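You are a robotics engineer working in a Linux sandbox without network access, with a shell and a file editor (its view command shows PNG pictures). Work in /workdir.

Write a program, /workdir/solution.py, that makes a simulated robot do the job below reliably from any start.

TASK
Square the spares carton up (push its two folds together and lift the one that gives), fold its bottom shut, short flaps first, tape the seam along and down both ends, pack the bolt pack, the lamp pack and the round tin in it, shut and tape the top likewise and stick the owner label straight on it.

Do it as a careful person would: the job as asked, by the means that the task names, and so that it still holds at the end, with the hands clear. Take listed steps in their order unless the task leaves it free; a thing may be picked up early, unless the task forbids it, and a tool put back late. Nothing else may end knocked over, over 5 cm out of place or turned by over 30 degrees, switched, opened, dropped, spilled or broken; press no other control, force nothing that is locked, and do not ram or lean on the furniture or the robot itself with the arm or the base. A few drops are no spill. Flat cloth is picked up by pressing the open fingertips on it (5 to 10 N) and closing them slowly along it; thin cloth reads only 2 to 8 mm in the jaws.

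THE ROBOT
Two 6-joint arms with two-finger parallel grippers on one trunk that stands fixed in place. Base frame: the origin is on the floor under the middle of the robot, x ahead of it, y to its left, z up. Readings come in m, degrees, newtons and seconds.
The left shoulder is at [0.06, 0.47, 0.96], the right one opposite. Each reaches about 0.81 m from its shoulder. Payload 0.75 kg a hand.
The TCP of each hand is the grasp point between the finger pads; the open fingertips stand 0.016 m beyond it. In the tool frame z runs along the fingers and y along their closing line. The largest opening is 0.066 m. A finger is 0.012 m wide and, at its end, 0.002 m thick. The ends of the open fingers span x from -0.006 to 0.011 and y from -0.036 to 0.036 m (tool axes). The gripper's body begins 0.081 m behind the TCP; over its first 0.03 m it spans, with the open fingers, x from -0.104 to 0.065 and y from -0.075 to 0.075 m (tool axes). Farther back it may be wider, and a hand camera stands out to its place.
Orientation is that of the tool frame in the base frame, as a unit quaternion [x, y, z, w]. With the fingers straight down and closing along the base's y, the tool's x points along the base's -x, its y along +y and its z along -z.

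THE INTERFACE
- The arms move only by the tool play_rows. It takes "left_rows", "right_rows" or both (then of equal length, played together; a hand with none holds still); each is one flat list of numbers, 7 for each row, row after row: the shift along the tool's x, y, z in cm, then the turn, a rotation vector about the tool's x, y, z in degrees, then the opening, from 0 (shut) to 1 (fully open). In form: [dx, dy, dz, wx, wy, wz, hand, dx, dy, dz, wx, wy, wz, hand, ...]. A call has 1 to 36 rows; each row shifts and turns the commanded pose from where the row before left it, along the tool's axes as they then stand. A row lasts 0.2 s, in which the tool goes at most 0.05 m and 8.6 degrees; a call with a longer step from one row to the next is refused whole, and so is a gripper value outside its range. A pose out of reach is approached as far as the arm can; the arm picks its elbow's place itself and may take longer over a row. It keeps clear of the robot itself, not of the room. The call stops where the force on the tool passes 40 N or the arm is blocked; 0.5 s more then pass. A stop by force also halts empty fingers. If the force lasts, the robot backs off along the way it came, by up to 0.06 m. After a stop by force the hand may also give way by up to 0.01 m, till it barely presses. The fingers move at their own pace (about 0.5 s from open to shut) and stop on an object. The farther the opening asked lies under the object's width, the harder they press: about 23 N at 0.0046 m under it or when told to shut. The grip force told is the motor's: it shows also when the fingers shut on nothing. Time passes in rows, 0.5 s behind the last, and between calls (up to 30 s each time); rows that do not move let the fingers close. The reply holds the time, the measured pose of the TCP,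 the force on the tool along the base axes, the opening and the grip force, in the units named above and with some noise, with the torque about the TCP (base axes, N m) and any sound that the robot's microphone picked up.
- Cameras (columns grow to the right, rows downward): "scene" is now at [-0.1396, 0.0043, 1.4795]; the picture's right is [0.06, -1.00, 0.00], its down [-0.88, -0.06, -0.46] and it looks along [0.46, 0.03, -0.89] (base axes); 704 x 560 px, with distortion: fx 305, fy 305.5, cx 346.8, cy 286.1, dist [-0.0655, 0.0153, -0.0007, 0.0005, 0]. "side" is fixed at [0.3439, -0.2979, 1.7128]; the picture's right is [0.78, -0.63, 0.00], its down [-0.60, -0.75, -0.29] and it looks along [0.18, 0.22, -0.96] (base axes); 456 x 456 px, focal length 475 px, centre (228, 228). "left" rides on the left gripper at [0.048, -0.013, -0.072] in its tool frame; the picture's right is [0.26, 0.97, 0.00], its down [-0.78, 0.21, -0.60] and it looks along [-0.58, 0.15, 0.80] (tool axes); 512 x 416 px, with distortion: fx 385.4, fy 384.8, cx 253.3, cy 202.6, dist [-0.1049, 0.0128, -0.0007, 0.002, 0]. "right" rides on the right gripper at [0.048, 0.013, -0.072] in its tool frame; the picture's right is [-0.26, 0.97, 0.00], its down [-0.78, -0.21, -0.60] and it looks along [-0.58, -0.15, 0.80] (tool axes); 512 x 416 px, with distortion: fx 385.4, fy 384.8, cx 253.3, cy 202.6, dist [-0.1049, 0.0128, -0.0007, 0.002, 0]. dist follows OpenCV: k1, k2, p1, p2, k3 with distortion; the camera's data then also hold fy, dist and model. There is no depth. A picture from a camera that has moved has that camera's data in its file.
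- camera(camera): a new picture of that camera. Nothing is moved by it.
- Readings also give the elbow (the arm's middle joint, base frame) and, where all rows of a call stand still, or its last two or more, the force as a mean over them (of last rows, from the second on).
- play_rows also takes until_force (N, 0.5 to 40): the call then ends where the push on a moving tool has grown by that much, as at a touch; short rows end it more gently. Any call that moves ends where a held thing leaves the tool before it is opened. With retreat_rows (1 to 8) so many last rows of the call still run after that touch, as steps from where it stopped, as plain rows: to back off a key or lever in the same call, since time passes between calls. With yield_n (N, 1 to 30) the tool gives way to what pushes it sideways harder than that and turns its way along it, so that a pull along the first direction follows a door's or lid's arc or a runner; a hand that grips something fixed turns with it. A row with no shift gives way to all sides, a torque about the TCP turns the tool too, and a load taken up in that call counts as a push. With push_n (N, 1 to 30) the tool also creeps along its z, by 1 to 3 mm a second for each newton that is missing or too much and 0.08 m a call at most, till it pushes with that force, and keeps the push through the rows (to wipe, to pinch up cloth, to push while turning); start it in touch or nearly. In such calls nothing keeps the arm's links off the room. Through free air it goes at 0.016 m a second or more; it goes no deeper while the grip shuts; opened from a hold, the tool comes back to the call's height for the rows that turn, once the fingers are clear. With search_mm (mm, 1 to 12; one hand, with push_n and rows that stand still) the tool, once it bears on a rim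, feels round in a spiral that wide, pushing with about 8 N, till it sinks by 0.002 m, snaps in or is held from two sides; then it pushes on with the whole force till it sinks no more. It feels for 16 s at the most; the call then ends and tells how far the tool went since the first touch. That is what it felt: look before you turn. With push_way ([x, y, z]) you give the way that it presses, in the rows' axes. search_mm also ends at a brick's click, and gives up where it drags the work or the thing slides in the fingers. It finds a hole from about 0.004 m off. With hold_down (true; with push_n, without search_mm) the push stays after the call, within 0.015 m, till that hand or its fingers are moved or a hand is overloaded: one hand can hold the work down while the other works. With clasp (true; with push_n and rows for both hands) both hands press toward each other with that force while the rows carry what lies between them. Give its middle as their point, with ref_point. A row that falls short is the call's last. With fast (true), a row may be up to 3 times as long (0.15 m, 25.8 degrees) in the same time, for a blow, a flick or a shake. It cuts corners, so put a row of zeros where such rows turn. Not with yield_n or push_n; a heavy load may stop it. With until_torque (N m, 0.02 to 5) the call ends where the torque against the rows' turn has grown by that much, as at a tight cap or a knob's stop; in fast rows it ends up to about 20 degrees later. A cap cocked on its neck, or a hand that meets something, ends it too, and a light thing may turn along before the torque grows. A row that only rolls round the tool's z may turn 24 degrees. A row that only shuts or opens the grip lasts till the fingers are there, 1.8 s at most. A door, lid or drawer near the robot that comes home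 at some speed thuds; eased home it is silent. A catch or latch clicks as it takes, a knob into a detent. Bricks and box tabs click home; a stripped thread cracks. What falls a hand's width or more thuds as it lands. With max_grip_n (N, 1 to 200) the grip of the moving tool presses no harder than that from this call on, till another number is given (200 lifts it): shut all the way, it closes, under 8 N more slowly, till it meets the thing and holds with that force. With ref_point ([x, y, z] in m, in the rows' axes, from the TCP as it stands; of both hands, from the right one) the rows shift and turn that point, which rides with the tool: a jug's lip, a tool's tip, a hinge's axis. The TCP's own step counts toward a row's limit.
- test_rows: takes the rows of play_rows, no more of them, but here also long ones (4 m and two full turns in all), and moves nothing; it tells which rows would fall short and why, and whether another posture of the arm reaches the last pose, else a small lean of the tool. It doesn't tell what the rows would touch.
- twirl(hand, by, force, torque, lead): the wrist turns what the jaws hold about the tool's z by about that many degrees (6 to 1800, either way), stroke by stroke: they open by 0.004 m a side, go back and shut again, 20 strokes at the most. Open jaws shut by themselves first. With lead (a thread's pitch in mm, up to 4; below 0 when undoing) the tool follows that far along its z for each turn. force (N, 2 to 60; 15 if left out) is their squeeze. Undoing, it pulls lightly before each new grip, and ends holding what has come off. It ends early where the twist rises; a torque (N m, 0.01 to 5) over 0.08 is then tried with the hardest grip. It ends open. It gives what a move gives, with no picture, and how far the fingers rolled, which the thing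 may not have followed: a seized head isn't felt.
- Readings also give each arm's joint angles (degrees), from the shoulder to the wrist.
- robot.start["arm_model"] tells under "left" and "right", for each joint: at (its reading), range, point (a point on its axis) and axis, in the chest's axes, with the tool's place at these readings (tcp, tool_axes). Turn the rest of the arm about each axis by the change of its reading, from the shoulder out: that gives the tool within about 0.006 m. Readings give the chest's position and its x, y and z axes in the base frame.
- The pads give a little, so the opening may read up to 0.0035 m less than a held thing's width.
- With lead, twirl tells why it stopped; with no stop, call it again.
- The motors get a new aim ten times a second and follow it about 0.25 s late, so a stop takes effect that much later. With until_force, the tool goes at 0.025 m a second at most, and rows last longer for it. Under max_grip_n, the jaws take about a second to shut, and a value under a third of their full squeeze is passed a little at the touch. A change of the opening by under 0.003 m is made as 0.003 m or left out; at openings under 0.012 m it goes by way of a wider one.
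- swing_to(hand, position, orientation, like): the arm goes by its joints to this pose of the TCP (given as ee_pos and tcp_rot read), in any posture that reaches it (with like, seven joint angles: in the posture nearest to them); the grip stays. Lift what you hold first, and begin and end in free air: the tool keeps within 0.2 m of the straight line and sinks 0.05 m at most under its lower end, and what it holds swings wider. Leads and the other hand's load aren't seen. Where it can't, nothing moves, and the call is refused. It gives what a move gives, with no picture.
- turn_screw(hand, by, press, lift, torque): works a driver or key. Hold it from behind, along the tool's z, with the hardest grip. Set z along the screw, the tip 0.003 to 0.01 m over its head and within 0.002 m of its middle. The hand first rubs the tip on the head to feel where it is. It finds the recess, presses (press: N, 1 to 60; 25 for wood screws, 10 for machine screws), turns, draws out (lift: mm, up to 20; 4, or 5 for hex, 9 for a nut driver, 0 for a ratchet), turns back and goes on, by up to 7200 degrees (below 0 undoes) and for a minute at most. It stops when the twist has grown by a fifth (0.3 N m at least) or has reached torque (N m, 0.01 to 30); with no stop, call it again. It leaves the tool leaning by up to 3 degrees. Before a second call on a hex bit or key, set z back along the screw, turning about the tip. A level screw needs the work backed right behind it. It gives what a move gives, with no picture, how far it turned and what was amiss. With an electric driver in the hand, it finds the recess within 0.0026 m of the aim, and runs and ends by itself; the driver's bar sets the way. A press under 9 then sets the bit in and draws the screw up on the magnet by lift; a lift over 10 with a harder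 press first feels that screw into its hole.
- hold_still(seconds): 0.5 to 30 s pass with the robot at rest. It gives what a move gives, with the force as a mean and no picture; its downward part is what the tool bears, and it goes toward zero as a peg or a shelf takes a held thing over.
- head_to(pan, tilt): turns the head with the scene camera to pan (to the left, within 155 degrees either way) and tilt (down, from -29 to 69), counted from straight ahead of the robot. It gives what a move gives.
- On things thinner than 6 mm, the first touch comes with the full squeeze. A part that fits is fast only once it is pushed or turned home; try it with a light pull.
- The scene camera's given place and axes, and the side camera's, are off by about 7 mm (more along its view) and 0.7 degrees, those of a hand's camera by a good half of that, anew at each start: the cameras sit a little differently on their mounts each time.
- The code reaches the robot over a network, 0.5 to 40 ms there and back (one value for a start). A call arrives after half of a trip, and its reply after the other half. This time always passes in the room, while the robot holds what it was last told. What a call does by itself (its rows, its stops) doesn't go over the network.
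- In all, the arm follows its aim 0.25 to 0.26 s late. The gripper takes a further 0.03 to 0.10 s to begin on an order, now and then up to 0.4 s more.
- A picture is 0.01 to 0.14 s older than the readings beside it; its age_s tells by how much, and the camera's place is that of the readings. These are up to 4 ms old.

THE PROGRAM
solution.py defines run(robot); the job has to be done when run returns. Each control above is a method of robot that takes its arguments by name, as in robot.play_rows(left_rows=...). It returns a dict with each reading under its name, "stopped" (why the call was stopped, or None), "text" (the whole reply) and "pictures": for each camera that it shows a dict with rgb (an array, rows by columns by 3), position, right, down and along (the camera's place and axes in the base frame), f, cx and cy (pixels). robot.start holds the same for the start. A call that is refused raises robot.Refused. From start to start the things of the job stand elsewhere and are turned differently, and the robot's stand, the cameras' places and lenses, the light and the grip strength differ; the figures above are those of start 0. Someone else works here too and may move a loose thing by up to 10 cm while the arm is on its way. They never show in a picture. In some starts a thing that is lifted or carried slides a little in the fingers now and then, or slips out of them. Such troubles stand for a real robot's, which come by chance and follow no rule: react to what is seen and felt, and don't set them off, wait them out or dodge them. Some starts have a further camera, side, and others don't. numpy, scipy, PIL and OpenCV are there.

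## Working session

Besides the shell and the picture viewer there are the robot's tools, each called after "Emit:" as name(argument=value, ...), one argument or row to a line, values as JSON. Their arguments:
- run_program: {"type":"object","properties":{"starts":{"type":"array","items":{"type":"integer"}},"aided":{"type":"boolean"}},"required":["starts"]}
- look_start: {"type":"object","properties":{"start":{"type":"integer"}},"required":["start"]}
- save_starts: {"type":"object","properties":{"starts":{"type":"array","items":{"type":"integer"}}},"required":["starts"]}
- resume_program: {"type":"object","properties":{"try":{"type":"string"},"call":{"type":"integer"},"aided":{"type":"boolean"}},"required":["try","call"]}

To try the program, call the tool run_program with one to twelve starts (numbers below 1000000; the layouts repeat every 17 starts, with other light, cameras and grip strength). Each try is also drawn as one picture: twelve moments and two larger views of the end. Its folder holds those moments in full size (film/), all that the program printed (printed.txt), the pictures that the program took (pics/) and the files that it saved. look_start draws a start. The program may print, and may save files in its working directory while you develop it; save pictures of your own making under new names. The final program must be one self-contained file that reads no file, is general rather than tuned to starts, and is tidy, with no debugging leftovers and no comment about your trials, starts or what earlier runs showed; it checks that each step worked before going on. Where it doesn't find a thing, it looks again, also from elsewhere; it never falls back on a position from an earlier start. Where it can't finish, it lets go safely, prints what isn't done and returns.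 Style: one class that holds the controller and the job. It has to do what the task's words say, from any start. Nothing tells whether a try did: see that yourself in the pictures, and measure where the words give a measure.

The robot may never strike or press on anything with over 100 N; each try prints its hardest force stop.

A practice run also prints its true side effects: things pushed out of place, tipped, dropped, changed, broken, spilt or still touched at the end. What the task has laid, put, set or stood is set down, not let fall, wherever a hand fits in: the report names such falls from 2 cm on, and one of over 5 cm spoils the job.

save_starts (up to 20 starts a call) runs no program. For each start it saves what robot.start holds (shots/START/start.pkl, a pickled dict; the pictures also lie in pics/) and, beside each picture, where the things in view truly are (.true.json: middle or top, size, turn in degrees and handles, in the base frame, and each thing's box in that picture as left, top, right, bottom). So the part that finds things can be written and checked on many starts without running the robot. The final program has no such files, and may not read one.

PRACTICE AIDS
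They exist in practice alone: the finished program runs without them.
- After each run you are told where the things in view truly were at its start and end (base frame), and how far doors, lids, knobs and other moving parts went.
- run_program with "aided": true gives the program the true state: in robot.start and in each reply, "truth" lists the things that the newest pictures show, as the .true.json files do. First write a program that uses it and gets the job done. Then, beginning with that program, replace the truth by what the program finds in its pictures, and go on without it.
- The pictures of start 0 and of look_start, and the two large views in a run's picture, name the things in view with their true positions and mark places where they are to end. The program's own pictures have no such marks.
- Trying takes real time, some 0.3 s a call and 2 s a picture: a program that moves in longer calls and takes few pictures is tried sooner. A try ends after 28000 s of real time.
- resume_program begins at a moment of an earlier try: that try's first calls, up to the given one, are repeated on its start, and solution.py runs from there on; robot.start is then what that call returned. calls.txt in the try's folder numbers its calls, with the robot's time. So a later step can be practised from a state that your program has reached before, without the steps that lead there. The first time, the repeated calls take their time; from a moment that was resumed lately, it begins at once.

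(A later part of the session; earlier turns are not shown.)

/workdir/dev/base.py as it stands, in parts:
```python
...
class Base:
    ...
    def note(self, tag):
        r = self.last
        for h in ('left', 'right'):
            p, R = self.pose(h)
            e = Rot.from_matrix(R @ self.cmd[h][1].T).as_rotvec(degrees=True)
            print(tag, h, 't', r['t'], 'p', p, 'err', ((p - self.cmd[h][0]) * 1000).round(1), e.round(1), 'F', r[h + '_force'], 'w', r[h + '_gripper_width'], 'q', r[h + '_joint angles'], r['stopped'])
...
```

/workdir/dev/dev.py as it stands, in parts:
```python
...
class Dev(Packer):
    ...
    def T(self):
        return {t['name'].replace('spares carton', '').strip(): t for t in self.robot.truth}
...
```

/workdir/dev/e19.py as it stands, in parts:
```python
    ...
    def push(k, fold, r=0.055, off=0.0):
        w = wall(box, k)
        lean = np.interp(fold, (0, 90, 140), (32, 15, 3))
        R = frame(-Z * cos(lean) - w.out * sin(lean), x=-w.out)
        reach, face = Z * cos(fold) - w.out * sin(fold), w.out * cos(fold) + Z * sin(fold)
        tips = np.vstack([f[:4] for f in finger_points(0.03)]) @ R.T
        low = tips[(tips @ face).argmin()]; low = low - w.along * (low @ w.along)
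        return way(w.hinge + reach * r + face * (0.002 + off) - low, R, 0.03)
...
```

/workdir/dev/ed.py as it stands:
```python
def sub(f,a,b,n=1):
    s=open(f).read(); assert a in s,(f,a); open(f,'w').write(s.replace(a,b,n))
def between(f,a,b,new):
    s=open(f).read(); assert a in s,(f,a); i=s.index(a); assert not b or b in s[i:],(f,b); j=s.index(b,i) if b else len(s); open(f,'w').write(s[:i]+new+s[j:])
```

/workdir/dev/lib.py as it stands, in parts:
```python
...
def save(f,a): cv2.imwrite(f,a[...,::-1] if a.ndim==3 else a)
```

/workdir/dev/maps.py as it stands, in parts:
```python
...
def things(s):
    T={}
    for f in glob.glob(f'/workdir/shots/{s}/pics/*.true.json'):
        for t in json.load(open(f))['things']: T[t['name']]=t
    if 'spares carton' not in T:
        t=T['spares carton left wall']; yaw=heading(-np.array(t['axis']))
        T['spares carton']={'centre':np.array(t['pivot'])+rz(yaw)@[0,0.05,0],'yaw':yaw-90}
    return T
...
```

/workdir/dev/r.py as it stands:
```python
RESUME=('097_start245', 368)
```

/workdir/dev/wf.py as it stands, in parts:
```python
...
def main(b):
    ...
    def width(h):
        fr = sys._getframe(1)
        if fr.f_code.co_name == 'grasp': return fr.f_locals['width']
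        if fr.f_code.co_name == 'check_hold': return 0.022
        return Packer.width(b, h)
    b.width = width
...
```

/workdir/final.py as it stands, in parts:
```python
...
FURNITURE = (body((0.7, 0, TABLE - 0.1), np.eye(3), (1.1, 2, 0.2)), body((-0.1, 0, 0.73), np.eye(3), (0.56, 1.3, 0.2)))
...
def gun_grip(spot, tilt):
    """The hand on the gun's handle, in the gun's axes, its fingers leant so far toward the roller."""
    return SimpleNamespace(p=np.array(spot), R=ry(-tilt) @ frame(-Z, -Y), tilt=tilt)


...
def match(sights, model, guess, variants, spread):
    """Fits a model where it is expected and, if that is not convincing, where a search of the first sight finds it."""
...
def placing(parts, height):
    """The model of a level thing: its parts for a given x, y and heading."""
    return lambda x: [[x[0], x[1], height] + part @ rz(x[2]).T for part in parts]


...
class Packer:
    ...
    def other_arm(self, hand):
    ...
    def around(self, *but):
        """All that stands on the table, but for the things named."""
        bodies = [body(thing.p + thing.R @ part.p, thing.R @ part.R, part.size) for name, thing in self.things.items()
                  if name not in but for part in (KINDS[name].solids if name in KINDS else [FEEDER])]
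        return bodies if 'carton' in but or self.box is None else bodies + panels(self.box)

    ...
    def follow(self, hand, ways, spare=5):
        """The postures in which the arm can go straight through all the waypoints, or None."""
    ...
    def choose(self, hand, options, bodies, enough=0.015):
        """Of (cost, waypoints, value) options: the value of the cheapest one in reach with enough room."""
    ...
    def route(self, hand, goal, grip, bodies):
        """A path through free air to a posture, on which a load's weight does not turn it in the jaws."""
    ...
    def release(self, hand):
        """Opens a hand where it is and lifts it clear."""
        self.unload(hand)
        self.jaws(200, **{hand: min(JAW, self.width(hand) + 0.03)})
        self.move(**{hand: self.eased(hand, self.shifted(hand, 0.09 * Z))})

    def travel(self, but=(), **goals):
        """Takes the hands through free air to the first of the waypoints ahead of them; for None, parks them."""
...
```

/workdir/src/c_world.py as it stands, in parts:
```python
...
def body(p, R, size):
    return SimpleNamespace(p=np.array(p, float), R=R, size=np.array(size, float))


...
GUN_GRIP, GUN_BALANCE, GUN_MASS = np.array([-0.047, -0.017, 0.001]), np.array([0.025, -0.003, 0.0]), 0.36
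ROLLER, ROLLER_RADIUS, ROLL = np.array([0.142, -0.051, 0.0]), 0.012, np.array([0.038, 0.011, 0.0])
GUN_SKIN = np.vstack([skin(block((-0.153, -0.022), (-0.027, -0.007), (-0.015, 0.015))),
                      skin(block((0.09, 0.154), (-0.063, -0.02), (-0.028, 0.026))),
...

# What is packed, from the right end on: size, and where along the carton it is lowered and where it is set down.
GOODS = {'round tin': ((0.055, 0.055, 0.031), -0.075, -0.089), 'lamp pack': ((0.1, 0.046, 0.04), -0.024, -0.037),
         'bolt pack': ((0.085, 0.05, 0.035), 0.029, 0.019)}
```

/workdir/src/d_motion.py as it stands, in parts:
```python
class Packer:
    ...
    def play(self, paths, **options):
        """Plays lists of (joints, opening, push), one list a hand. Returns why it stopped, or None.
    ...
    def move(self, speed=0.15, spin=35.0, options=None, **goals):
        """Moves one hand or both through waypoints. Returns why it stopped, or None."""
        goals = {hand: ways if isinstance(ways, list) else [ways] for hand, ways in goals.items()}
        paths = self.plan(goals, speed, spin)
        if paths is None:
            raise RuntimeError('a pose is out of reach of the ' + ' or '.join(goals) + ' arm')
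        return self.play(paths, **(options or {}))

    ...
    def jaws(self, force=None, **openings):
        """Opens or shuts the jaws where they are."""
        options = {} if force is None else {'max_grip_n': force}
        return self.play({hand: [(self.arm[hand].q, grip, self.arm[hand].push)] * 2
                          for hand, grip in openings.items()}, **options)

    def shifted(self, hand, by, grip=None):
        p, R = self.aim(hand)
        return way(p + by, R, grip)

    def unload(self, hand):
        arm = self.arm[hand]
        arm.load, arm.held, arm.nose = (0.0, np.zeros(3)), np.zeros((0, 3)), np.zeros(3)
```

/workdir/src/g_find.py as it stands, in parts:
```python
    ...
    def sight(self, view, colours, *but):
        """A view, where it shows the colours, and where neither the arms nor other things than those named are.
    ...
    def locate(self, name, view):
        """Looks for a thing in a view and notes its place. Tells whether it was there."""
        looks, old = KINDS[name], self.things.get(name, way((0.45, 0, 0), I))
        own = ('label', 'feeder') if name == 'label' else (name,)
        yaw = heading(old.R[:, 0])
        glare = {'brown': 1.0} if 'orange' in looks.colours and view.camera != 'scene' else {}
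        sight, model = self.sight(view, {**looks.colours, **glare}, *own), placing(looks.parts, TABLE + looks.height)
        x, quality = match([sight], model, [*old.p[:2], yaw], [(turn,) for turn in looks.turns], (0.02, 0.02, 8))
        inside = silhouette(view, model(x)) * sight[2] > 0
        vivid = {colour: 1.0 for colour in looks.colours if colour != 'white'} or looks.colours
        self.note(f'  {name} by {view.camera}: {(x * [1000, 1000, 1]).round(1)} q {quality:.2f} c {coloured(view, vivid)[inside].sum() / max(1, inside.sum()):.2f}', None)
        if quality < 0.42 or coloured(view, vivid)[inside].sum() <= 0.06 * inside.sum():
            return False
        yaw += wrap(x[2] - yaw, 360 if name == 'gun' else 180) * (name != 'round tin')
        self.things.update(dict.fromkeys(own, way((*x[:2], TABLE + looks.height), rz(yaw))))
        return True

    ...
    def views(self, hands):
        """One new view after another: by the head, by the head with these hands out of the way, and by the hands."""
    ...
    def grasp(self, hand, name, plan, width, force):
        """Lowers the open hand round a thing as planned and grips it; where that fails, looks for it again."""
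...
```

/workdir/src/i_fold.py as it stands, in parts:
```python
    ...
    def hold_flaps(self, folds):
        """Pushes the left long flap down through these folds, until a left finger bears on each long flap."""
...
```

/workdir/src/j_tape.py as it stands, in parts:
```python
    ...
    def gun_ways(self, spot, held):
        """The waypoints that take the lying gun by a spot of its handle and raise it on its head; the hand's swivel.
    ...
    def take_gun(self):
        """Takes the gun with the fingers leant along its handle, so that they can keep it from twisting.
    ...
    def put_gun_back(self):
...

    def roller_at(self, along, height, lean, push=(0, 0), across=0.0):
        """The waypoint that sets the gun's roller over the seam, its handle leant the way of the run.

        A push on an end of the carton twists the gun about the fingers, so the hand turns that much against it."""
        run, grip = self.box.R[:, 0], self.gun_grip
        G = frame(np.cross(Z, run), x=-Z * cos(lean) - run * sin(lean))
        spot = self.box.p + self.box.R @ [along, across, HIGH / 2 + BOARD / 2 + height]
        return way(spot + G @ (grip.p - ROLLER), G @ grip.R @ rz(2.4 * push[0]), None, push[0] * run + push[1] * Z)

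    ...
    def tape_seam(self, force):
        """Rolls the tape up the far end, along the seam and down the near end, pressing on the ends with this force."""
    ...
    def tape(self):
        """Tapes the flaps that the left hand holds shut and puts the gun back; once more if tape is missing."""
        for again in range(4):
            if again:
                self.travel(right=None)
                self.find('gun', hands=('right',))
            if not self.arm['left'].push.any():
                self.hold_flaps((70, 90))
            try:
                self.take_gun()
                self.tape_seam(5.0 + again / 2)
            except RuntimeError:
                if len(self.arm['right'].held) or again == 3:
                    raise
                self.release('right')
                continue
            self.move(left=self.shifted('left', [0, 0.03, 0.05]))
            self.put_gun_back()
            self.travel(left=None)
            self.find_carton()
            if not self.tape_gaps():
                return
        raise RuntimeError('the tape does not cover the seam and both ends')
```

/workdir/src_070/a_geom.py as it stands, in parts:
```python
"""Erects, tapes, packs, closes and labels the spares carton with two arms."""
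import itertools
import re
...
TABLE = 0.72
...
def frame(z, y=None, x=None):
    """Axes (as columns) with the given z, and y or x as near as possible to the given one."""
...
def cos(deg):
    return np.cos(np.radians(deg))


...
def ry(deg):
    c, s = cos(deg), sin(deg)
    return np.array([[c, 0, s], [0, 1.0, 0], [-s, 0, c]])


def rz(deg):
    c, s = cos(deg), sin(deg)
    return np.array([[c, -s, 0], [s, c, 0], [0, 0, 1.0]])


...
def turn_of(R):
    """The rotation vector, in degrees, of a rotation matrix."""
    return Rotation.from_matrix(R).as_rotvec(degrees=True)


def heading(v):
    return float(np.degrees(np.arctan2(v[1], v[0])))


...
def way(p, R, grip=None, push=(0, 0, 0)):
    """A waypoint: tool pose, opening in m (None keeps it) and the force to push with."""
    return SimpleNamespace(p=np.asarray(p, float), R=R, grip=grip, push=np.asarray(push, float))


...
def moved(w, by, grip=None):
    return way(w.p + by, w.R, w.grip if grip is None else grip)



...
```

```bash
cd /workdir && cat src/c_xfind.py; grep -n "def alike" -A6 src/*.py; grep -n "def way\|def moved\|def tip_way\|def heading\|def frame\|def wrap" -A4 src/a_geom.py src/c_*.py | cut -c1-160 | head -60
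```

```text
# ------------------------------------------------ finding things in pictures

def drum(radius, low, high):
    return np.array([[radius * cos(a), radius * sin(a), z] for a in range(0, 360, 20) for z in (low, high)])


def slab(x, y, z):
    return block(*np.outer((x, y, z), (-0.5, 0.5)))


def kind(height, colours, parts, turns, solids):
    """How a thing looks: the height of its middle, its weighted colours, its shape as convex parts,
    the headings to try it at, and the bodies to keep clear of."""
    return SimpleNamespace(height=height, colours=colours, parts=parts, turns=turns, solids=solids)


def pack_kind(name, colour):
    size = GOODS[name][0]
    return kind(size[2] / 2, {colour: 1.0, 'white': 0.7}, [slab(*size)], range(-90, 90, 12), [body(O, I, size)])


HANDLE = np.vstack([block((-0.153, -0.024), (-0.028, -0.006), (-0.012, 0.012)),
                    block((-0.153, -0.024), (-0.024, -0.01), (-0.017, 0.017))])
KINDS = {
    'leaflet': kind(0.1335, {'white': 1.0}, [slab(0.002, 0.42, 0.297) @ ry(26).T], range(-40, 41, 10),
                    [body(O, ry(26), (0.01, 0.42, 0.297))]),
    'gun': kind(0.029, {'orange': 1.0, 'red': 1.0}, [ROLL + drum(0.0535, -0.028, 0.025), HANDLE], range(-90, 91, 10),
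                [body((0.07, 0, 0), I, (0.17, 0.125, 0.058)),
                 body((-0.085, -0.017, -0.006), I, (0.136, 0.024, 0.046))]),
    'label': kind(0.075, {'white': 1.0}, [slab(0.114, 0.076, 0.0004)], range(-60, 61, 10),
                  [body(-0.033 * Z, I, (0.114, 0.076, 0.084))]),
    'bolt pack': pack_kind('bolt pack', 'red'),
    'lamp pack': pack_kind('lamp pack', 'blue'),
    'round tin': kind(0.0155, {'green': 1.0, 'white': 0.8}, [drum(0.0277, -0.0155, 0.0155)], [0],
                      [body(O, rz(turn), (0.055, 0.028, 0.031)) for turn in (0, 60, 120)]),
}
FEEDER = body((0.026, 0, -0.033), I, (0.12, 0.12, 0.084))


def ramp(value, low, high):
    return np.clip((value - low) / (high - low), 0, 1)


def coloured(view, weights):
    """For each pixel, from 0 to 1, how well it has one of the colours."""
    rgb = cv2.GaussianBlur(view.rgb.astype(np.float32), (0, 0), 0.7) + 6
    a, b = np.log(rgb[..., 0] / rgb[..., 1]), np.log(rgb[..., 1] / rgb[..., 2])
    grey = np.abs(a - 0.02) + np.abs(b - 0.03) < 0.15
    if grey.any():
        a, b = a - np.median(a[grey]), b - np.median(b[grey])
    bright = np.clip(np.percentile(rgb.min(2), 99.5), 135, 200)
    maps = {'brown': ramp(b, 0.12, 0.24) * ramp(a, 0.04, 0.12) * ramp(1.6 * b - a, 0, 0.1),
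            'orange': ramp(b, 0.5, 0.7) * ramp(a, 0.25, 0.35),
            'red': ramp(a - 1.3 * b, 0.06, 0.25) * ramp(a, 0.08, 0.25),
            'blue': ramp(-a - b, 0.2, 0.45) * ramp(-b, 0.05, 0.15),
            'green': ramp(-a, 0.06, 0.2) * ramp(b, -0.02, 0.08),
            'white': ramp(rgb.min(2) / bright, 0.53, 0.75) * ramp(np.abs(a) + np.abs(b), 0.45, 0.25)}
    return np.minimum(sum(weight * maps[name] for name, weight in weights.items()), 1).astype(np.float32)


def showing(view, colours, points):
    """The share of the unhidden ones of some points at which a view shows the colours."""
    pixels = project(view, points)
    seen = sample(view.free * 255, pixels) > 200
    return float(sample(coloured(view, colours), pixels)[seen].mean()) if seen.any() else 0.0


def tints(view, points):
    """The ratios of red to green and of green to blue at some points, as logarithms."""
    return np.diff(np.log(sample(cv2.GaussianBlur(view.rgb, (0, 0), 1), project(view, points)) + 6.0))


def silhouette(view, parts, grow=0):
    return np.max([np.zeros_like(view.free)] + [outline_mask(view, part, grow) for part in parts], axis=0)


def search(view, likely, free, model, guesses):
    """Slides each guess (x, y, ...) of a model over the table, and returns the one that covers the colour best."""
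    image, best = np.pad((likely - 0.5) * free, 150), (-np.inf, guesses[0])
    for x in guesses:
        parts = model(x)
        mask, middle = silhouette(view, parts), np.vstack(parts).mean(0)
        rim = cv2.dilate(mask, np.ones((7, 7)))
        left, top, width, height = cv2.boundingRect(rim)
        if mask.any():
            template = (1.5 * mask - 0.5 * rim)[top:top + height, left:left + width].astype(np.float32)
            spots = level_grid(0.18, 0.95, -0.62, 0.62, middle[2], 0.003).reshape(-1, 3)
            score = sample(cv2.matchTemplate(image, template, cv2.TM_CCORR),
                           project(view, spots) - project(view, middle) + [left + 150, top + 150])
            if score.max() > best[0]:
                best = (score.max(), np.array([*(x[:2] + (spots[score.argmax()] - middle)[:2]), *x[2:]]))
    return best[1]


def outline(view, free, parts):
    """Points along the visible outline of convex parts, as weights of their corners, with outward normals."""
    corners, weights, normals, first = np.vstack(parts), [], [], 0
    for part in parts:
        local = (part - view.p) @ view.R
        if local[:, 2].min() > 0.01:
            flat = (local[:, :2] / local[:, 2:]).astype(np.float32)
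            hull = cv2.convexHull(flat, returnPoints=False).ravel()
            for i, j in zip(hull, np.roll(hull, -1)):
                count = int(np.linalg.norm(part[j] - part[i]) / 0.004)
                for t in (np.arange(count) + 0.5) / max(count, 1):
                    weights.append(np.bincount([first + i, first + j], [1 - t, t], len(corners)))
                    normals.append(unit((flat[j] - flat[i])[::-1] * [1, -1]))
        first += len(part)
    weights, normals = np.reshape(weights, (-1, len(corners))), np.reshape(normals, (-1, 2))
    if len(weights):
        pixels = project(view, weights @ corners)
        keep = (sample(free * (1 - silhouette(view, parts)) * 255, pixels + 2.5 * normals) > 200)
        keep &= sample(free * 255, pixels - 2 * normals) > 200
        weights, normals = weights[keep], normals[keep]
    return weights, normals


def edge_offsets(view, likely, pixels, normals, reach):
    """How far along each normal, in pixels, the colour ends at an edge; NaN where it does not."""
    steps = np.arange(-int(2 * reach) - 8, int(2 * reach) + 9) / 2
    line = pixels[:, None] + steps[:, None] * normals[:, None]
    beside = (normals[:, ::-1] * [1, -1])[:, None]
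    rgb = sum(sample(view.rgb, line + k * beside).astype(float) for k in (-1, 0, 1)) / 3
    slope = np.linalg.norm(np.roll(rgb, -1, 1) - np.roll(rgb, 1, 1), axis=2)
    colour = sample(likely, line)
    inside, outside = (np.mean([np.roll(colour, side * k, 1) for k in span], 0)
                       for side, span in ((1, range(1, 7)), (-1, range(3, 9))))
    score = (np.sqrt(slope) * (inside - outside) * (1 - 0.3 * (steps / reach) ** 2))[:, 8:-8]
    rows, k = np.arange(len(pixels)), score.argmax(1) + 8
    for _ in range(3):
        k = k + np.argmax([slope[rows, k + d] for d in (-1, 0, 1)], 0) - 1
    offsets = steps[k] + np.clip(peak(*(slope[rows, k + d] for d in (-1, 0, 1))), -1, 1) / 2
    return np.where(score.max(1) > 0.8, offsets, np.nan)


def fit_outline(sights, model, guess, spread):
    """Fits a model to its outline in (view, colour, unhidden) sights. Returns it and the share of outline met."""
    x, spread = np.array(guess, float), np.array(spread, float)
    for reach in (0.016, 0.01, 0.006, 0.004):
        parts = model(x)
        corners = np.vstack(parts)
        nudged = [np.vstack(model(x + 0.02 * step)) for step in np.diag(spread)]
        slopes, misses = [np.zeros((0, len(x)))], [np.zeros(0)]
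        for view, likely, free in sights:
            weights, normals = outline(view, free, parts)
            if len(weights):
                pixels = project(view, weights @ corners)
                metres = np.maximum((weights @ corners - view.p) @ view.R[:, 2], 0.05) / view.K[0, 0]
                offsets = edge_offsets(view, likely, pixels, normals, max(2.0, reach / np.median(metres)))
                misses.append(offsets * metres)
                slopes.append(np.column_stack([((project(view, weights @ c) - pixels) * normals).sum(1) * metres / 0.02
                                               for c in nudged]))
        misses = np.concatenate(misses)
        met, step = ~np.isnan(misses), np.zeros(len(x))
        J, miss = np.vstack(slopes)[met], misses[met]
        if len(miss) < 12:
            return x, 0.0
        for scale in reach * np.array([1, 0.5, 0.3, 0.25, 0.25]):
            trust = 1 / (1 + ((miss - J @ step) / scale) ** 2) / 0.003 ** 2
            step = np.linalg.solve(J.T * trust @ J + np.eye(len(x)), J.T * trust @ miss + (guess - x) / spread)
        x = x + step * spread
    return x, (np.abs(miss - J @ step) < 0.003).sum() / max(len(misses), 32)


def match(sights, model, guess, variants, spread):
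    """Fits a model where it is expected and, if that is not convincing, where a search of the first sight finds it."""
    near, view = fit_outline(sights, model, guess, spread), sights[0][0]
    if near[1] > 0.85:
        return near
    x = view.p + view.R[:, 2] * (TABLE - view.p[2]) / min(view.R[2, 2], -0.3)
    for _ in range(2):
        x = search(*sights[0], model, [np.array([*x[:2], *variant]) for variant in variants])
    far = fit_outline(sights, model, x, spread)
    return far if far[1] > near[1] + 0.05 else near


def placing(parts, height):
    """The model of a level thing: its parts for a given x, y and heading."""
    return lambda x: [[x[0], x[1], height] + part @ rz(x[2]).T for part in parts]


def rested(box, x):
    """The carton on the table, given x, y, a further turn, a corner angle and further folds of the flaps."""
    box = carton([x[0], x[1], 0], rz(x[2]) @ box.R, x[3], box.flaps)
    box.p[2] = TABLE - min(corners_of(part)[:, 2].min() for part in panels(box))
    box.flaps[0, :len(x) - 4] += x[4:]
    return box
src/a_geom.py:150:def alike(a, b):
src/a_geom.py-151-    """Whether two poses are the same but for the errors of seeing."""
src/a_geom.py-152-    return np.linalg.norm(a.p - b.p) < 0.012 and np.linalg.norm(turn_of(a.R @ b.R.T)) < 7
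src/a_geom.py-153-
src/a_geom.py:41:def frame(z, y=None, x=None):
src/a_geom.py-42-    """Axes (as columns) with the given z, and y or x as near as possible to the given one."""
src/a_geom.py-43-    z = unit(z)
src/a_geom.py-44-    if y is None:
src/a_geom.py-45-        y = np.cross(z, x)
--
src/a_geom.py:83:def heading(v):
src/a_geom.py-84-    return float(np.degrees(np.arctan2(v[1], v[0])))
src/a_geom.py-85-
src/a_geom.py-86-
src/a_geom.py:87:def wrap(deg, period=360.0):
src/a_geom.py-88-    return (deg + period / 2) % period - period / 2
src/a_geom.py-89-
src/a_geom.py-90-
src/a_geom.py-91-def chain(hand, q):
--
src/a_geom.py:135:def way(p, R, grip=None, push=(0, 0, 0)):
src/a_geom.py-136-    """A waypoint: tool pose, opening in m (None keeps it) and the force to push with."""
src/a_geom.py-137-    return SimpleNamespace(p=np.asarray(p, float), R=R, grip=grip, push=np.asarray(push, float))
src/a_geom.py-138-
src/a_geom.py-139-
src/a_geom.py:140:def tip_way(p, R, grip=None, push=(0, 0, 0)):
src/a_geom.py-141-    """A waypoint given by the place of the fingertips."""
src/a_geom.py-142-    return way(np.asarray(p, float) - TIP * R[:, 2], R, grip, push)
src/a_geom.py-143-
src/a_geom.py-144-
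src/a_geom.py:145:def moved(w, by, grip=None):
src/a_geom.py-146-    return way(w.p + by, w.R, w.grip if grip is None else grip)
src/a_geom.py-147-
src/a_geom.py-148-
src/a_geom.py-149-
```

```bash
cd /workdir && rm -f v/a.png && python3 -c "
from PIL import Image
a=Image.open('runs/097_start245/film/11_705s.png'); print(a.size)
import glob
f=sorted(glob.glob('runs/097_start245/pics/*scene.png'))
print(f[-3:])
b=Image.open(f[0])
W=Image.new('RGB',(1200,600))
s=a.size[0]/704
W.paste(a.crop([int(v*s) for v in (400,170,560,330)]).resize((600,600),Image.LANCZOS),(0,0))
W.paste(Image.open('runs/097_start245/film/07_556s.png').crop([int(v*s) for v in (410,210,570,370)]).resize((600,600),Image.LANCZOS),(600,0))
W.save('v/a.png')"
```

```text
(640, 400)
['runs/097_start245/pics/374_scene.png', 'runs/097_start245/pics/380_scene.png', 'runs/097_start245/pics/403_scene.png']
```

View /workdir/v/a.png

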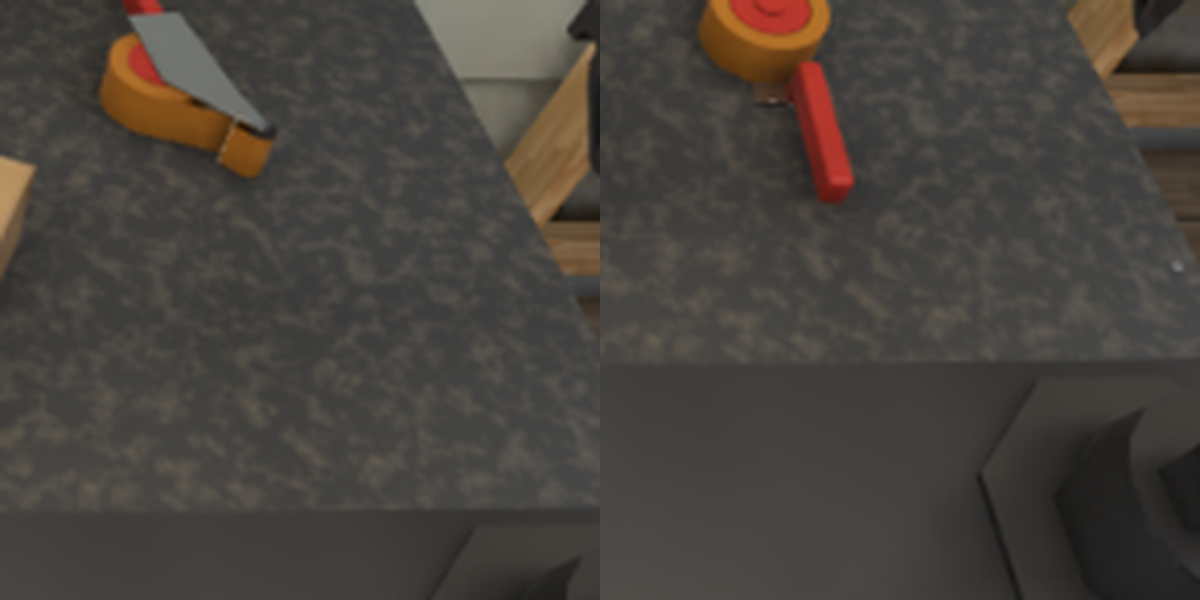

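```bash
cd /workdir && cat > dev/x.py <<'E'
QUIET = True
def main(b):
    arm = b.arm['right']
    ways, _ = b.gun_ways(b.gun_grip.p, b.gun_grip.tilt)
    ws = ways[:1:-1]
    q = (b.follow('right', ws) or b.follow('right', ws, 0))[0]
    path = b.route('right', q, 0.0, [*FURNITURE, *b.around('gun'), *b.other_arm('right')])
    b.play({'right': path[:18]})
    for k in range(18, 23):
        b.play({'right': path[k:k + 1]})
    b.unload('right')
    b.jaws(200, right=0.06)
    b.robot.hold_still(seconds=1.5)
    b.travel(left=None, right=None)
    b.note('dropped', ['scene'])
    print(b.T().get('red tape gun'))
E
./mk dev/x.py dev/r.py
```

```text
(no output)
```

Emit:
resume_program(
  try="097_start245",
  call=368,
  aided=true,
)

```text
start 245: the program ran to its end; ended at 701 s after 10 calls; force stops 0; side effects: none; picture: runs/100_start245/film.png
truly, at the start (base frame, m): spares carton middle [0.428, 0.036, 0.722], turned -93.0 degrees; bolt pack middle [0.289, 0.261, 0.737], turned 62.0 degrees; spares carton inside top [0.384, 0.038, 0.808], turned -93.0 degrees; lamp pack middle [0.297, -0.363, 0.74], turned -93.0 degrees; round tin middle [0.326, 0.375, 0.735], turned -103.0 degrees; owner label middle [0.445, 0.269, 0.795], turned -92.0 degrees; spares carton back bottom flap middle [0.326, -0.129, 0.732], turned to 0.0 degrees (shut 90.0, open 0.0); spares carton back wall middle [0.42, -0.134, 0.732], turned to 178.0 degrees (shut 90.0, open 0.0); spares carton front bottom flap middle [0.335, 0.04, 0.722], turned to 0.0 degrees (shut 90.0, open 0.0); label feeder middle [0.471, 0.269, 0.757], turned -92.0 degrees; spares carton left bottom flap middle [0.34, 0.075, 0.729], turned to 0.0 degrees (shut 90.0, open 0.0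); spares carton left wall middle [0.43, 0.071, 0.729], turned to 2.0 degrees (shut 90.0, open 0.0); spares carton back top flap middle [0.514, -0.138, 0.732], turned to 0.0 degrees (shut 90.0, open 0.0); spares carton front top flap middle [0.522, 0.031, 0.722], turned to 0.0 degrees (shut 90.0, open 0.0); spares carton left top flap middle [0.52, 0.067, 0.729], turned to 0.0 degrees (shut 90.0, open 0.0); red tape gun middle [0.524, -0.362, 0.749], turned 4.0 degrees
truly, at the end (base frame, m): spares carton middle [0.382, -0.131, 0.772], turned 154.0 degrees; owner label middle [0.445, 0.269, 0.795], turned -92.0 degrees; label feeder middle [0.471, 0.269, 0.757], turned -92.0 degrees; red tape gun middle [0.613, -0.38, 0.748], turned -167.0 degrees
truly, parts that move: spares carton back bottom flap turns from 90 (shut) to 0 (open) degrees: 0 at the start, 0 to 0 on the way, 0 at the end; spares carton back wall turns from 90 (shut) to 0 (open) degrees: 178 at the start, 92.2 to 178 on the way, 92.2 at the end; spares carton front bottom flap turns from 90 (shut) to 0 (open) degrees: 0 at the start, 0 to 0 on the way, 0 at the end; spares carton left bottom flap turns from 90 (shut) to 0 (open) degrees: 0 at the start, 0 to 0 on the way, 0 at the end; spares carton left wall turns from 90 (shut) to 0 (open) degrees: 2 at the start, 2 to 2 on the way, 2 at the end; spares carton back top flap turns from 90 (shut) to 0 (open) degrees: 0 at the start, 0 to 90.3 on the way, 90.3 at the end; spares carton front top flap turns from 90 (shut) to 0 (open) degrees: 0 at the start, 0 to 90.2 on the way, 90.2 at the end; spares carton left top flap turns from 90 (shut) to 0 (open) degrees: 0 at the start, 0 to 90 on the way, 90 at the end
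```

```bash
cd /workdir && cat > dev/x.py <<'E'
QUIET = True
def main(b):
    arm = b.arm['right']
    ways, _ = b.gun_ways(b.gun_grip.p, b.gun_grip.tilt)
    ws = ways[:1:-1]
    q = (b.follow('right', ws) or b.follow('right', ws, 0))[0]
    path = b.route('right', q, 0.0, [*FURNITURE, *b.around('gun'), *b.other_arm('right')])
    b.play({'right': path[:18]})
    b.note('k18', ['scene'])
    for a, e in ((18, 21), (21, 24), (24, 28)):
        b.play({'right': path[a:e]})
        b.note(f'k{e}', ['scene'])
    for n in range(3):
        b.play({'right': path[26:16:-1]})
        b.note('up', ['scene'])
        b.play({'right': path[18:]})
        b.note('down', ['scene'])
E
./mk dev/x.py dev/r.py
```

```text
(no output)
```

Emit:
resume_program(
  try="097_start245",
  call=368,
  aided=true,
)

```text
start 245: the program ran to its end; ended at 711 s after 20 calls; force stops 0; side effects: spares tape gun is still touched; picture: runs/101_start245/film.png
truly, at the start (base frame, m): spares carton middle [0.428, 0.036, 0.722], turned -93.0 degrees; bolt pack middle [0.289, 0.261, 0.737], turned 62.0 degrees; spares carton inside top [0.384, 0.038, 0.808], turned -93.0 degrees; lamp pack middle [0.297, -0.363, 0.74], turned -93.0 degrees; round tin middle [0.326, 0.375, 0.735], turned -103.0 degrees; owner label middle [0.445, 0.269, 0.795], turned -92.0 degrees; spares carton back bottom flap middle [0.326, -0.129, 0.732], turned to 0.0 degrees (shut 90.0, open 0.0); spares carton back wall middle [0.42, -0.134, 0.732], turned to 178.0 degrees (shut 90.0, open 0.0); spares carton front bottom flap middle [0.335, 0.04, 0.722], turned to 0.0 degrees (shut 90.0, open 0.0); label feeder middle [0.471, 0.269, 0.757], turned -92.0 degrees; spares carton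 left bottom flap middle [0.34, 0.075, 0.729], turned to 0.0 degrees (shut 90.0, open 0.0); spares carton left wall middle [0.43, 0.071, 0.729], turned to 2.0 degrees (shut 90.0, open 0.0); spares carton back top flap middle [0.514, -0.138, 0.732], turned to 0.0 degrees (shut 90.0, open 0.0); spares carton front top flap middle [0.522, 0.031, 0.722], turned to 0.0 degrees (shut 90.0, open 0.0); spares carton left top flap middle [0.52, 0.067, 0.729], turned to 0.0 degrees (shut 90.0, open 0.0); red tape gun middle [0.524, -0.362, 0.749], turned 4.0 degrees
truly, at the end (base frame, m): spares carton middle [0.382, -0.131, 0.772], turned 154.0 degrees; owner label middle [0.445, 0.269, 0.795], turned -92.0 degrees; red tape gun middle [0.474, -0.388, 0.913], turned -81.0 degrees; spares carton back top flap middle [0.433, -0.011, 0.823], turned to 90.3 degrees (shut 90.0, open 0.0); spares carton back wall middle [0.452, 0.028, 0.772], turned to 92.2 degrees (shut 90.0, open 0.0); spares carton right top flap middle [0.347, -0.016, 0.816], turned to 94.7 degrees (shut 90.0, open 0.0); spares carton front top flap middle [0.401, -0.092, 0.823], turned to 90.2 degrees (shut 90.0, open 0.0); spares carton left top flap middle [0.488, -0.087, 0.819], turned to 90.0 degrees (shut 90.0, open 0.0); spares carton right wall middle [0.307, 0.002, 0.772], turned to 87.8 degrees (shut 90.0, open 0.0); spares carton left wall middle [0.527, -0.104, 0.772], turned to 87.8 degrees (shut 90.0, open 0.0); label feeder middle [0.471, 0.269, 0.757], turned -92.0 degrees; leaflet middle [0.77, 0.069, 0.853], turned -75.0 degrees
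truly, parts that move: spares carton back bottom flap turns from 90 (shut) to 0 (open) degrees: 0 at the start, 0 to 0 on the way, 0 at the end; spares carton back wall turns from 90 (shut) to 0 (open) degrees: 178 at the start, 92.2 to 178 on the way, 92.2 at the end; spares carton front bottom flap turns from 90 (shut) to 0 (open) degrees: 0 at the start, 0 to 0 on the way, 0 at the end; spares carton left bottom flap turns from 90 (shut) to 0 (open) degrees: 0 at the start, 0 to 0 on the way, 0 at the end; spares carton left wall turns from 90 (shut) to 0 (open) degrees: 2 at the start, 2 to 87.8 on the way, 87.8 at the end; spares carton back top flap turns from 90 (shut) to 0 (open) degrees: 0 at the start, 0 to 90.3 on the way, 90.3 at the end; spares carton front top flap turns from 90 (shut) to 0 (open) degrees: 0 at the start, 0 to 90.2 on the way, 90.2 at the end; spares carton left top flap turns from 90 (shut) to 0 (open) degrees: 0 at the start, 0 to 90 on the way, 90 at the end
```

```bash
cd /workdir && grep -v '^$' runs/101_start245/printed.txt | sed 's/ L\[[^R]*R/ R/; s/ | C.*//' | cut -c1-150 | head -30
```

```text
chose right room 0.0080 cost 0.0000
#370 k18 R[454 -351 1283]e[2 0 0]F[0 1 -9]w22
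    roller [-267, 245, 278] grip [-63, -16, -2] pitch,twist [4.0, -4.6, 0] lean 39 M [0.09, -0.05, -0.3] w 0.0221 27.7
#372 k21 R[481 -357 1180]e[1 0 -1]F[0 2 -1]w22
    roller [-264, 270, 161] grip [-64, -16, -2] pitch,twist [4.2, -4.7, -8] lean 30 M [0.1, 0.02, -0.21] w 0.0221 28.1
#374 k24 R[482 -367 1085]e[-1 0 -2]F[0 0 -1]w22
    roller [-237, 301, 61] grip [-64, -15, -2] pitch,twist [4.2, -4.5, -20] lean 21 M [-0.04, 0.08, -0.25] w 0.0221 28.0
#376 k28 R[457 -381 982]e[0 1 0]F[2 0 -2]w22
    roller [-174, 340, -44] grip [-65, -15, -1] pitch,twist [5.4, -3.7, -39] lean 6 M [0.04, -0.03, -0.09] w 0.0219 27.7
#378 up R[453 -352 1283]e[0 -1 0]F[1 -1 -8]w22
    roller [-267, 241, 278] grip [-64, -16, -2] pitch,twist [5.3, -4.1, -1] lean 40 M [-0.2, -0.08, -0.39] w 0.0219 27.7
#380 down R[456 -379 980]e[-1 3 -1]F[0 1 -2]w22
    roller [-172, 339, -46] grip [-65, -15, -1] pitch,twist [5.2, -3.7, -39] lean 6 M [0.05, -0.0, -0.1] w 0.0219 28.3
#382 up R[450 -351 1282]e[-3 0 0]F[0 -1 -7]w22
    roller [-269, 229, 279] grip [-67, -16, -3] pitch,twist [9.6, -1.9, -5] lean 41 M [-0.17, 0.0, -0.41] w 0.0216 27.3
#384 down R[455 -382 980]e[-2 0 -1]F[0 1 -2]w22
    roller [-168, 331, -51] grip [-68, -15, -2] pitch,twist [9.3, -1.9, -41] lean 4 M [0.07, -0.05, -0.13] w 0.0216 27.5
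#386 up R[453 -352 1283]e[0 0 0]F[0 -1 -8]w22
    roller [-273, 228, 280] grip [-66, -16, -3] pitch,twist [9.6, -1.6, -5] lean 41 M [-0.24, -0.02, -0.43] w 0.0216 26.9
#388 down R[457 -382 980]e[1 0 -1]F[1 0 -2]w22
    roller [-171, 327, -52] grip [-68, -14, -2] pitch,twist [9.6, -1.2, -42] lean 5 M [0.06, -0.06, -0.12] w 0.0216 26.8
```

```bash
cd /workdir && cp -r src src_097 && cat > /tmp/e.py <<'E'
exec(open('dev/ed.py').read())
f='src/g_find.py'
sub(f,'''        """Looks for a thing in a view and notes its place. Tells whether it was there."""''','''        """Looks for a thing in a view and notes its place. Returns how well it is seen, 0 if it is not."""''')
sub(f,'''        yaw = heading(old.R[:, 0])
        glare''','''        yaw = heading(old.R[:, 0])
        face = rz(-yaw) @ old.R
        glare''')
sub(f,'''        sight, model = self.sight(view, {**looks.colours, **glare}, *own), placing(looks.parts, TABLE + looks.height)
        x, quality = match([sight], model, [*old.p[:2], yaw], [(turn,) for turn in looks.turns], (0.02, 0.02, 8))
''','''        sight = self.sight(view, {**looks.colours, **glare}, *own)
        model = placing([part @ face.T for part in looks.parts], TABLE + looks.height)
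        x, quality = match([sight], model, [*old.p[:2], yaw], [(yaw + turn,) for turn in looks.turns], (0.02, 0.02, 8))
''')
sub(f,'''            return False
        yaw +=''','''            return 0.0
        yaw +=''')
sub(f,'''rz(yaw))))
        return True''','''rz(yaw) @ face)))
        return quality''')
f='src/c_world.py'
sub(f,'''GUN_SKIN = np''','''GUN_END = np.array([-0.122, -0.017, 0.0])
GUN_SKIN = np''')
sub(f,'''

# What is packed''','''

def dangling(gun, pitch, tilt, flip, back):
    """The waypoint of a hand that has raised the lying gun so far by its handle's end and drawn its head back."""
    level = rz(heading(gun.R[:, 0]))
    p = gun.p + gun.R @ GUN_END + level[:, 0] * (0.276 * (1 - cos(pitch)) - back)
    p[2] = TABLE - ((GUN_SKIN - GUN_END) @ (ry(pitch) @ level.T @ gun.R)[2]).min()
    return way(p, level @ ry(-tilt) @ frame(-Z, flip * Y), 0.0)


# What is packed''')
f='src/j_tape.py'
sub(f,'''    def roller_at(''','''    def find_fallen_gun(self):
        """Looks for the gun on either side and at any heading."""
        last = self.things['gun']
        for view in self.views(('right',)):
            found = []
            for R in (I, rz(180), ry(180), rz(180) @ ry(180)):
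                self.things['gun'] = way(last.p, R @ last.R)
                found.append((self.locate('gun', view), self.things['gun']))
            quality, self.things['gun'] = max(found, key=lambda fit: fit[0])
            if quality:
                return
        raise RuntimeError('it cannot be found')

    def gun_way_home(self, home):
        """The waypoints that raise the gun by its handle's end until it hangs, carry it home and lay it down."""
        gun, options = self.things['gun'], []
        side = np.sign(gun.R[2, 2])
        for tilt, flip, back in itertools.product(range(-36, 37, 12), (-1, 1), (0.05, 0.15, 0.27)):
            hold = moved(dangling(gun, 0, tilt, flip, 0), 0, 0.05)
            up = [dangling(gun, 90 * t, tilt + t * (20 * side - tilt), flip, back * t * t) for t in (0.3, 0.6, 1)]
            down = [dangling(home, pitch, 20, flip * side, min(0.09, pitch / 450)) for pitch in (90, 65, 40, 20, 0)]
            ways = [moved(hold, 0.08 * Z), hold, *up, moved(up[-1], 0.05 * Z), moved(down[0], 0.05 * Z), *down]
            options.append((1e-4 * abs(tilt) + 0.02 * abs(back - 0.15) + 0.001 * flip, ways, [ways]))
        return self.choose('right', options, [*self.around('gun'), body(gun.p + gun.R @ ROLL, I, (0.1, 0.1, 0.058))])

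    def fetch_gun(self):
        """After a slip: lays the gun back in its place, the right side up, unless it has fallen just there."""
        home = self.things['gun']
        self.release('right')
        self.travel(right=None)
        try:
            for _ in range(3):
                self.find_fallen_gun()
                gun = self.things['gun']
                if np.linalg.norm(gun.p - home.p) < 0.05 and np.linalg.norm(turn_of(gun.R @ home.R.T)) < 30:
                    return
                ways, = self.grasp('right', 'gun', lambda: self.gun_way_home(home), 0.022, 10)
                for step, force, share in ((ways[2:5], 10, 0.5), (ways[5:8], 200, 1), (ways[8:], 10, 0.5)):
                    self.jaws(force, right=0.0)
                    self.arm['right'].load = (share * GUN_MASS, O)
                    self.move(right=step, speed=0.08)
                    self.note('fetch', ['scene'])
                self.release('right')
                self.travel(right=None)
        except RuntimeError as trouble:
            print(f'The fallen tape gun is not back in its place, as {trouble}.')

    def roller_at(''')
between(f,'''        for again in range(4):
            if again:''','''            self.travel(left=None)
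''','''        for again in range(4):
            if not self.arm['left'].push.any():
                self.hold_flaps((70, 90))
            try:
                self.take_gun()
                self.tape_seam(5.0 + again / 2)
                self.move(left=self.shifted('left', [0, 0.03, 0.05]))
                self.put_gun_back()
            except RuntimeError:
                if len(self.arm['right'].held) or again == 3:
                    raise
                self.fetch_gun()
                if self.arm['left'].push.any():
                    continue
''')
E
python3 /tmp/e.py; cat dev/ed.py; sed -n '/def tape(self)/,$p' src/j_tape.py; grep -n "def hold_flaps" -A25 src/i_fold.py; grep -n "^def r[xyz]\|^I\b\|^X, Y\|^CAUT" src/a_geom.py
```

```text
def sub(f,a,b,n=1):
    s=open(f).read(); assert a in s,(f,a); open(f,'w').write(s.replace(a,b,n))
def between(f,a,b,new):
    s=open(f).read(); assert a in s,(f,a); i=s.index(a); assert not b or b in s[i:],(f,b); j=s.index(b,i) if b else len(s); open(f,'w').write(s[:i]+new+s[j:])
    def tape(self):
        """Tapes the flaps that the left hand holds shut and puts the gun back; once more if tape is missing."""
        for again in range(4):
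            if not self.arm['left'].push.any():
                self.hold_flaps((70, 90))
            try:
                self.take_gun()
                self.tape_seam(5.0 + again / 2)
                self.move(left=self.shifted('left', [0, 0.03, 0.05]))
                self.put_gun_back()
            except RuntimeError:
                if len(self.arm['right'].held) or again == 3:
                    raise
                self.fetch_gun()
                if self.arm['left'].push.any():
                    continue
            self.travel(left=None)
            self.find_carton()
            if not self.tape_gaps():
                return
        raise RuntimeError('the tape does not cover the seam and both ends')
198:    def hold_flaps(self, folds):
199-        """Pushes the left long flap down through these folds, until a left finger bears on each long flap."""
200-        ways = [self.outer_push((3, 0.03, -42, 1), fold, 0, 0.055, max(0, fold - 45) / 7.5, 0.06) for fold in folds]
201-        self.travel(left=[moved(ways[0], 0.03 * Z)] + ways)
202-        self.move(speed=0.06, left=ways + [way(ways[-1].p, ways[-1].R, push=-8 * Z)])
203-        self.move(left=way(ways[-1].p, ways[-1].R, push=-np.clip(34 - self.force('left')[2], 6, 15) * Z))
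204-        self.box.flaps[0] = 90
205-        self.note('astride')
206-        if np.linalg.norm(self.miss('left')) > 0.016:
207-            raise RuntimeError('the long flaps do not lie shut')
208-
209-    def shut(self):
210-        """Folds the upper flaps shut, the short ones first; the left hand stays on them."""
211-        self.fold_short_flaps()
212-        self.locate_carton(self.look('scene'))
213-        self.crease_left_flap()
214-        self.locate_carton(self.look('scene'))
215-        self.fold_long_flaps(self.turn_carton(0.418, -0.05, SEAM)['right'])
12:X, Y, Z = I
26:CAUTIOUS = {'until_force': 22}
58:def rx(deg):
63:def ry(deg):
68:def rz(deg):
```

```bash
cd /workdir && cat > /tmp/e.py <<'E'
exec(open('dev/ed.py').read())
f='src/j_tape.py'
between(f,'''    def fetch_gun(self):''','''    def roller_at(''','''    def carry_gun_home(self, home):
        ways, = self.grasp('right', 'gun', lambda: self.gun_way_home(home), 0.022, 10)
        for step, force, share in ((ways[2:5], 10, 0.5), (ways[5:8], 200, 1), (ways[8:], 10, 0.5)):
            self.jaws(force, right=0.0)
            self.arm['right'].load = (share * GUN_MASS, O)
            self.move(right=step, speed=0.08)
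            self.note('fetch', ['scene'])

    def fetch_gun(self):
        """After a slip: lays the gun back in its place, the right side up, unless it has fallen just there."""
        home = self.things['gun']
        for last in (False, False, False, True):
            self.release('right')
            self.travel(right=None)
            with contextlib.suppress(RuntimeError):
                self.find_fallen_gun()
                gun = self.things['gun']
                if np.linalg.norm(gun.p - home.p) < 0.05 and np.linalg.norm(turn_of(gun.R @ home.R.T)) < 30:
                    return
                if not last:
                    self.carry_gun_home(home)
        print('The tape gun has fallen and is not back in its place.')

''')
sub(f,"raise RuntimeError('it cannot be found')","raise RuntimeError('the gun cannot be found')")
sub(f,'''            if not self.arm['left'].push.any():
                self.hold_flaps((70, 90))
''','''            if not self.arm['left'].push.any():
                self.travel(right=None)
                self.hold_flaps((70, 90))
''')
sub('src/a_geom.py','import itertools','import contextlib\nimport itertools')
E
python3 /tmp/e.py; head -12 src/a_geom.py
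cat > dev/x.py <<'E'
QUIET = True
def main(b):
    t = time.process_time()
    b.fetch_gun()
    b.note('end', ['scene'])
    print(b.T().get('red tape gun'), time.process_time() - t)
E
tail -2 runs/100_start245/calls.txt; echo "RESUME=('100_start245', 378)" > dev/r.py; ./mk dev/x.py dev/r.py
```

```text
"""Erects, tapes, packs, closes and labels the spares carton with two arms."""
import contextlib
import itertools
import re
from types import SimpleNamespace

import cv2
import numpy as np
from scipy.optimize import least_squares
from scipy.spatial.transform import Rotation

O, I = np.zeros(3), np.eye(3)
377 700.6 s play_rows
378 700.6 s camera
```

Emit:
resume_program(
  try="100_start245",
  call=378,
  aided=true,
)

```text
start 245: the program ran to its end; ended at 728 s after 17 calls; force stops 0; side effects: none; picture: runs/102_start245/film.png
truly, at the start (base frame, m): spares carton middle [0.428, 0.036, 0.722], turned -93.0 degrees; bolt pack middle [0.289, 0.261, 0.737], turned 62.0 degrees; spares carton inside top [0.384, 0.038, 0.808], turned -93.0 degrees; lamp pack middle [0.297, -0.363, 0.74], turned -93.0 degrees; round tin middle [0.326, 0.375, 0.735], turned -103.0 degrees; owner label middle [0.445, 0.269, 0.795], turned -92.0 degrees; spares carton back bottom flap middle [0.326, -0.129, 0.732], turned to 0.0 degrees (shut 90.0, open 0.0); spares carton back wall middle [0.42, -0.134, 0.732], turned to 178.0 degrees (shut 90.0, open 0.0); spares carton front bottom flap middle [0.335, 0.04, 0.722], turned to 0.0 degrees (shut 90.0, open 0.0); label feeder middle [0.471, 0.269, 0.757], turned -92.0 degrees; spares carton left bottom flap middle [0.34, 0.075, 0.729], turned to 0.0 degrees (shut 90.0, open 0.0); spares carton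 left wall middle [0.43, 0.071, 0.729], turned to 2.0 degrees (shut 90.0, open 0.0); spares carton back top flap middle [0.514, -0.138, 0.732], turned to 0.0 degrees (shut 90.0, open 0.0); spares carton front top flap middle [0.522, 0.031, 0.722], turned to 0.0 degrees (shut 90.0, open 0.0); spares carton left top flap middle [0.52, 0.067, 0.729], turned to 0.0 degrees (shut 90.0, open 0.0); red tape gun middle [0.524, -0.362, 0.749], turned 4.0 degrees
truly, at the end (base frame, m): spares carton middle [0.382, -0.131, 0.772], turned 154.0 degrees; owner label middle [0.445, 0.269, 0.795], turned -92.0 degrees; label feeder middle [0.471, 0.269, 0.757], turned -92.0 degrees; red tape gun middle [0.619, -0.388, 0.748], turned -168.0 degrees
truly, parts that move: spares carton back bottom flap turns from 90 (shut) to 0 (open) degrees: 0 at the start, 0 to 0 on the way, 0 at the end; spares carton back wall turns from 90 (shut) to 0 (open) degrees: 178 at the start, 92.2 to 178 on the way, 92.2 at the end; spares carton front bottom flap turns from 90 (shut) to 0 (open) degrees: 0 at the start, 0 to 0 on the way, 0 at the end; spares carton left bottom flap turns from 90 (shut) to 0 (open) degrees: 0 at the start, 0 to 0 on the way, 0 at the end; spares carton left wall turns from 90 (shut) to 0 (open) degrees: 2 at the start, 2 to 2 on the way, 2 at the end; spares carton back top flap turns from 90 (shut) to 0 (open) degrees: 0 at the start, 0 to 90.3 on the way, 90.3 at the end; spares carton front top flap turns from 90 (shut) to 0 (open) degrees: 0 at the start, 0 to 90.2 on the way, 90.2 at the end; spares carton left top flap turns from 90 (shut) to 0 (open) degrees: 0 at the start, 0 to 90 on the way, 90 at the end
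```

```bash
cd /workdir && grep -v '^$' runs/102_start245/printed.txt | sed 's/ L\[[^R]*R/ R/; s/ | C.*//' | cut -c1-170 | head -60
```

```text
  gun by scene: [ 551.7 -404.6   21.4] q 0.33 c 0.46
  gun by scene: [ 622.9 -372.5  175. ] q 0.34 c 0.56
  gun by scene: [ 620.  -379.  -163.8] q 0.57 c 0.58
  gun by scene: [ 548.6 -402.1   51.3] q 0.38 c 0.48
  gun by scene: [ 621.7 -381.2 -164.1] q 0.55 c 0.58
  gun by scene: [ 550.  -403.9   50.7] q 0.40 c 0.48
  gun by scene: [ 552.5 -405.7   19.7] q 0.33 c 0.47
  gun by scene: [ 624.7 -377.   172. ] q 0.33 c 0.56
  gun by scene: [ 623.  -383.5 -164.5] q 0.55 c 0.58
  gun by scene: [ 550.8 -405.6   50.5] q 0.41 c 0.48
  gun by scene: [ 553.4 -407.5   19.6] q 0.34 c 0.47
  gun by scene: [ 625.8 -377.9  173.1] q 0.31 c 0.57
  gun by scene: [ 623.  -383.3 -165.3] q 0.57 c 0.57
  gun by scene: [ 552.  -406.    52.6] q 0.40 c 0.47
  gun by scene: [ 555.4 -408.8   23.1] q 0.34 c 0.46
  gun by scene: [ 625.6 -377.2  173.3] q 0.30 c 0.55
The tape gun has fallen and is not back in its place.
#395 end R[293 -466 1054]e[-1 1 -1]F[5 -1 2]w66
{'name': 'red tape gun', 'centre': [0.619, -0.388, 0.748], 'size': [0.307, 0.125, 0.058], 'yaw': -168.0, 'tilt': 174, 'foot_top_z': [0.705, 0.79], 'handles': [[0.714, -0.
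```

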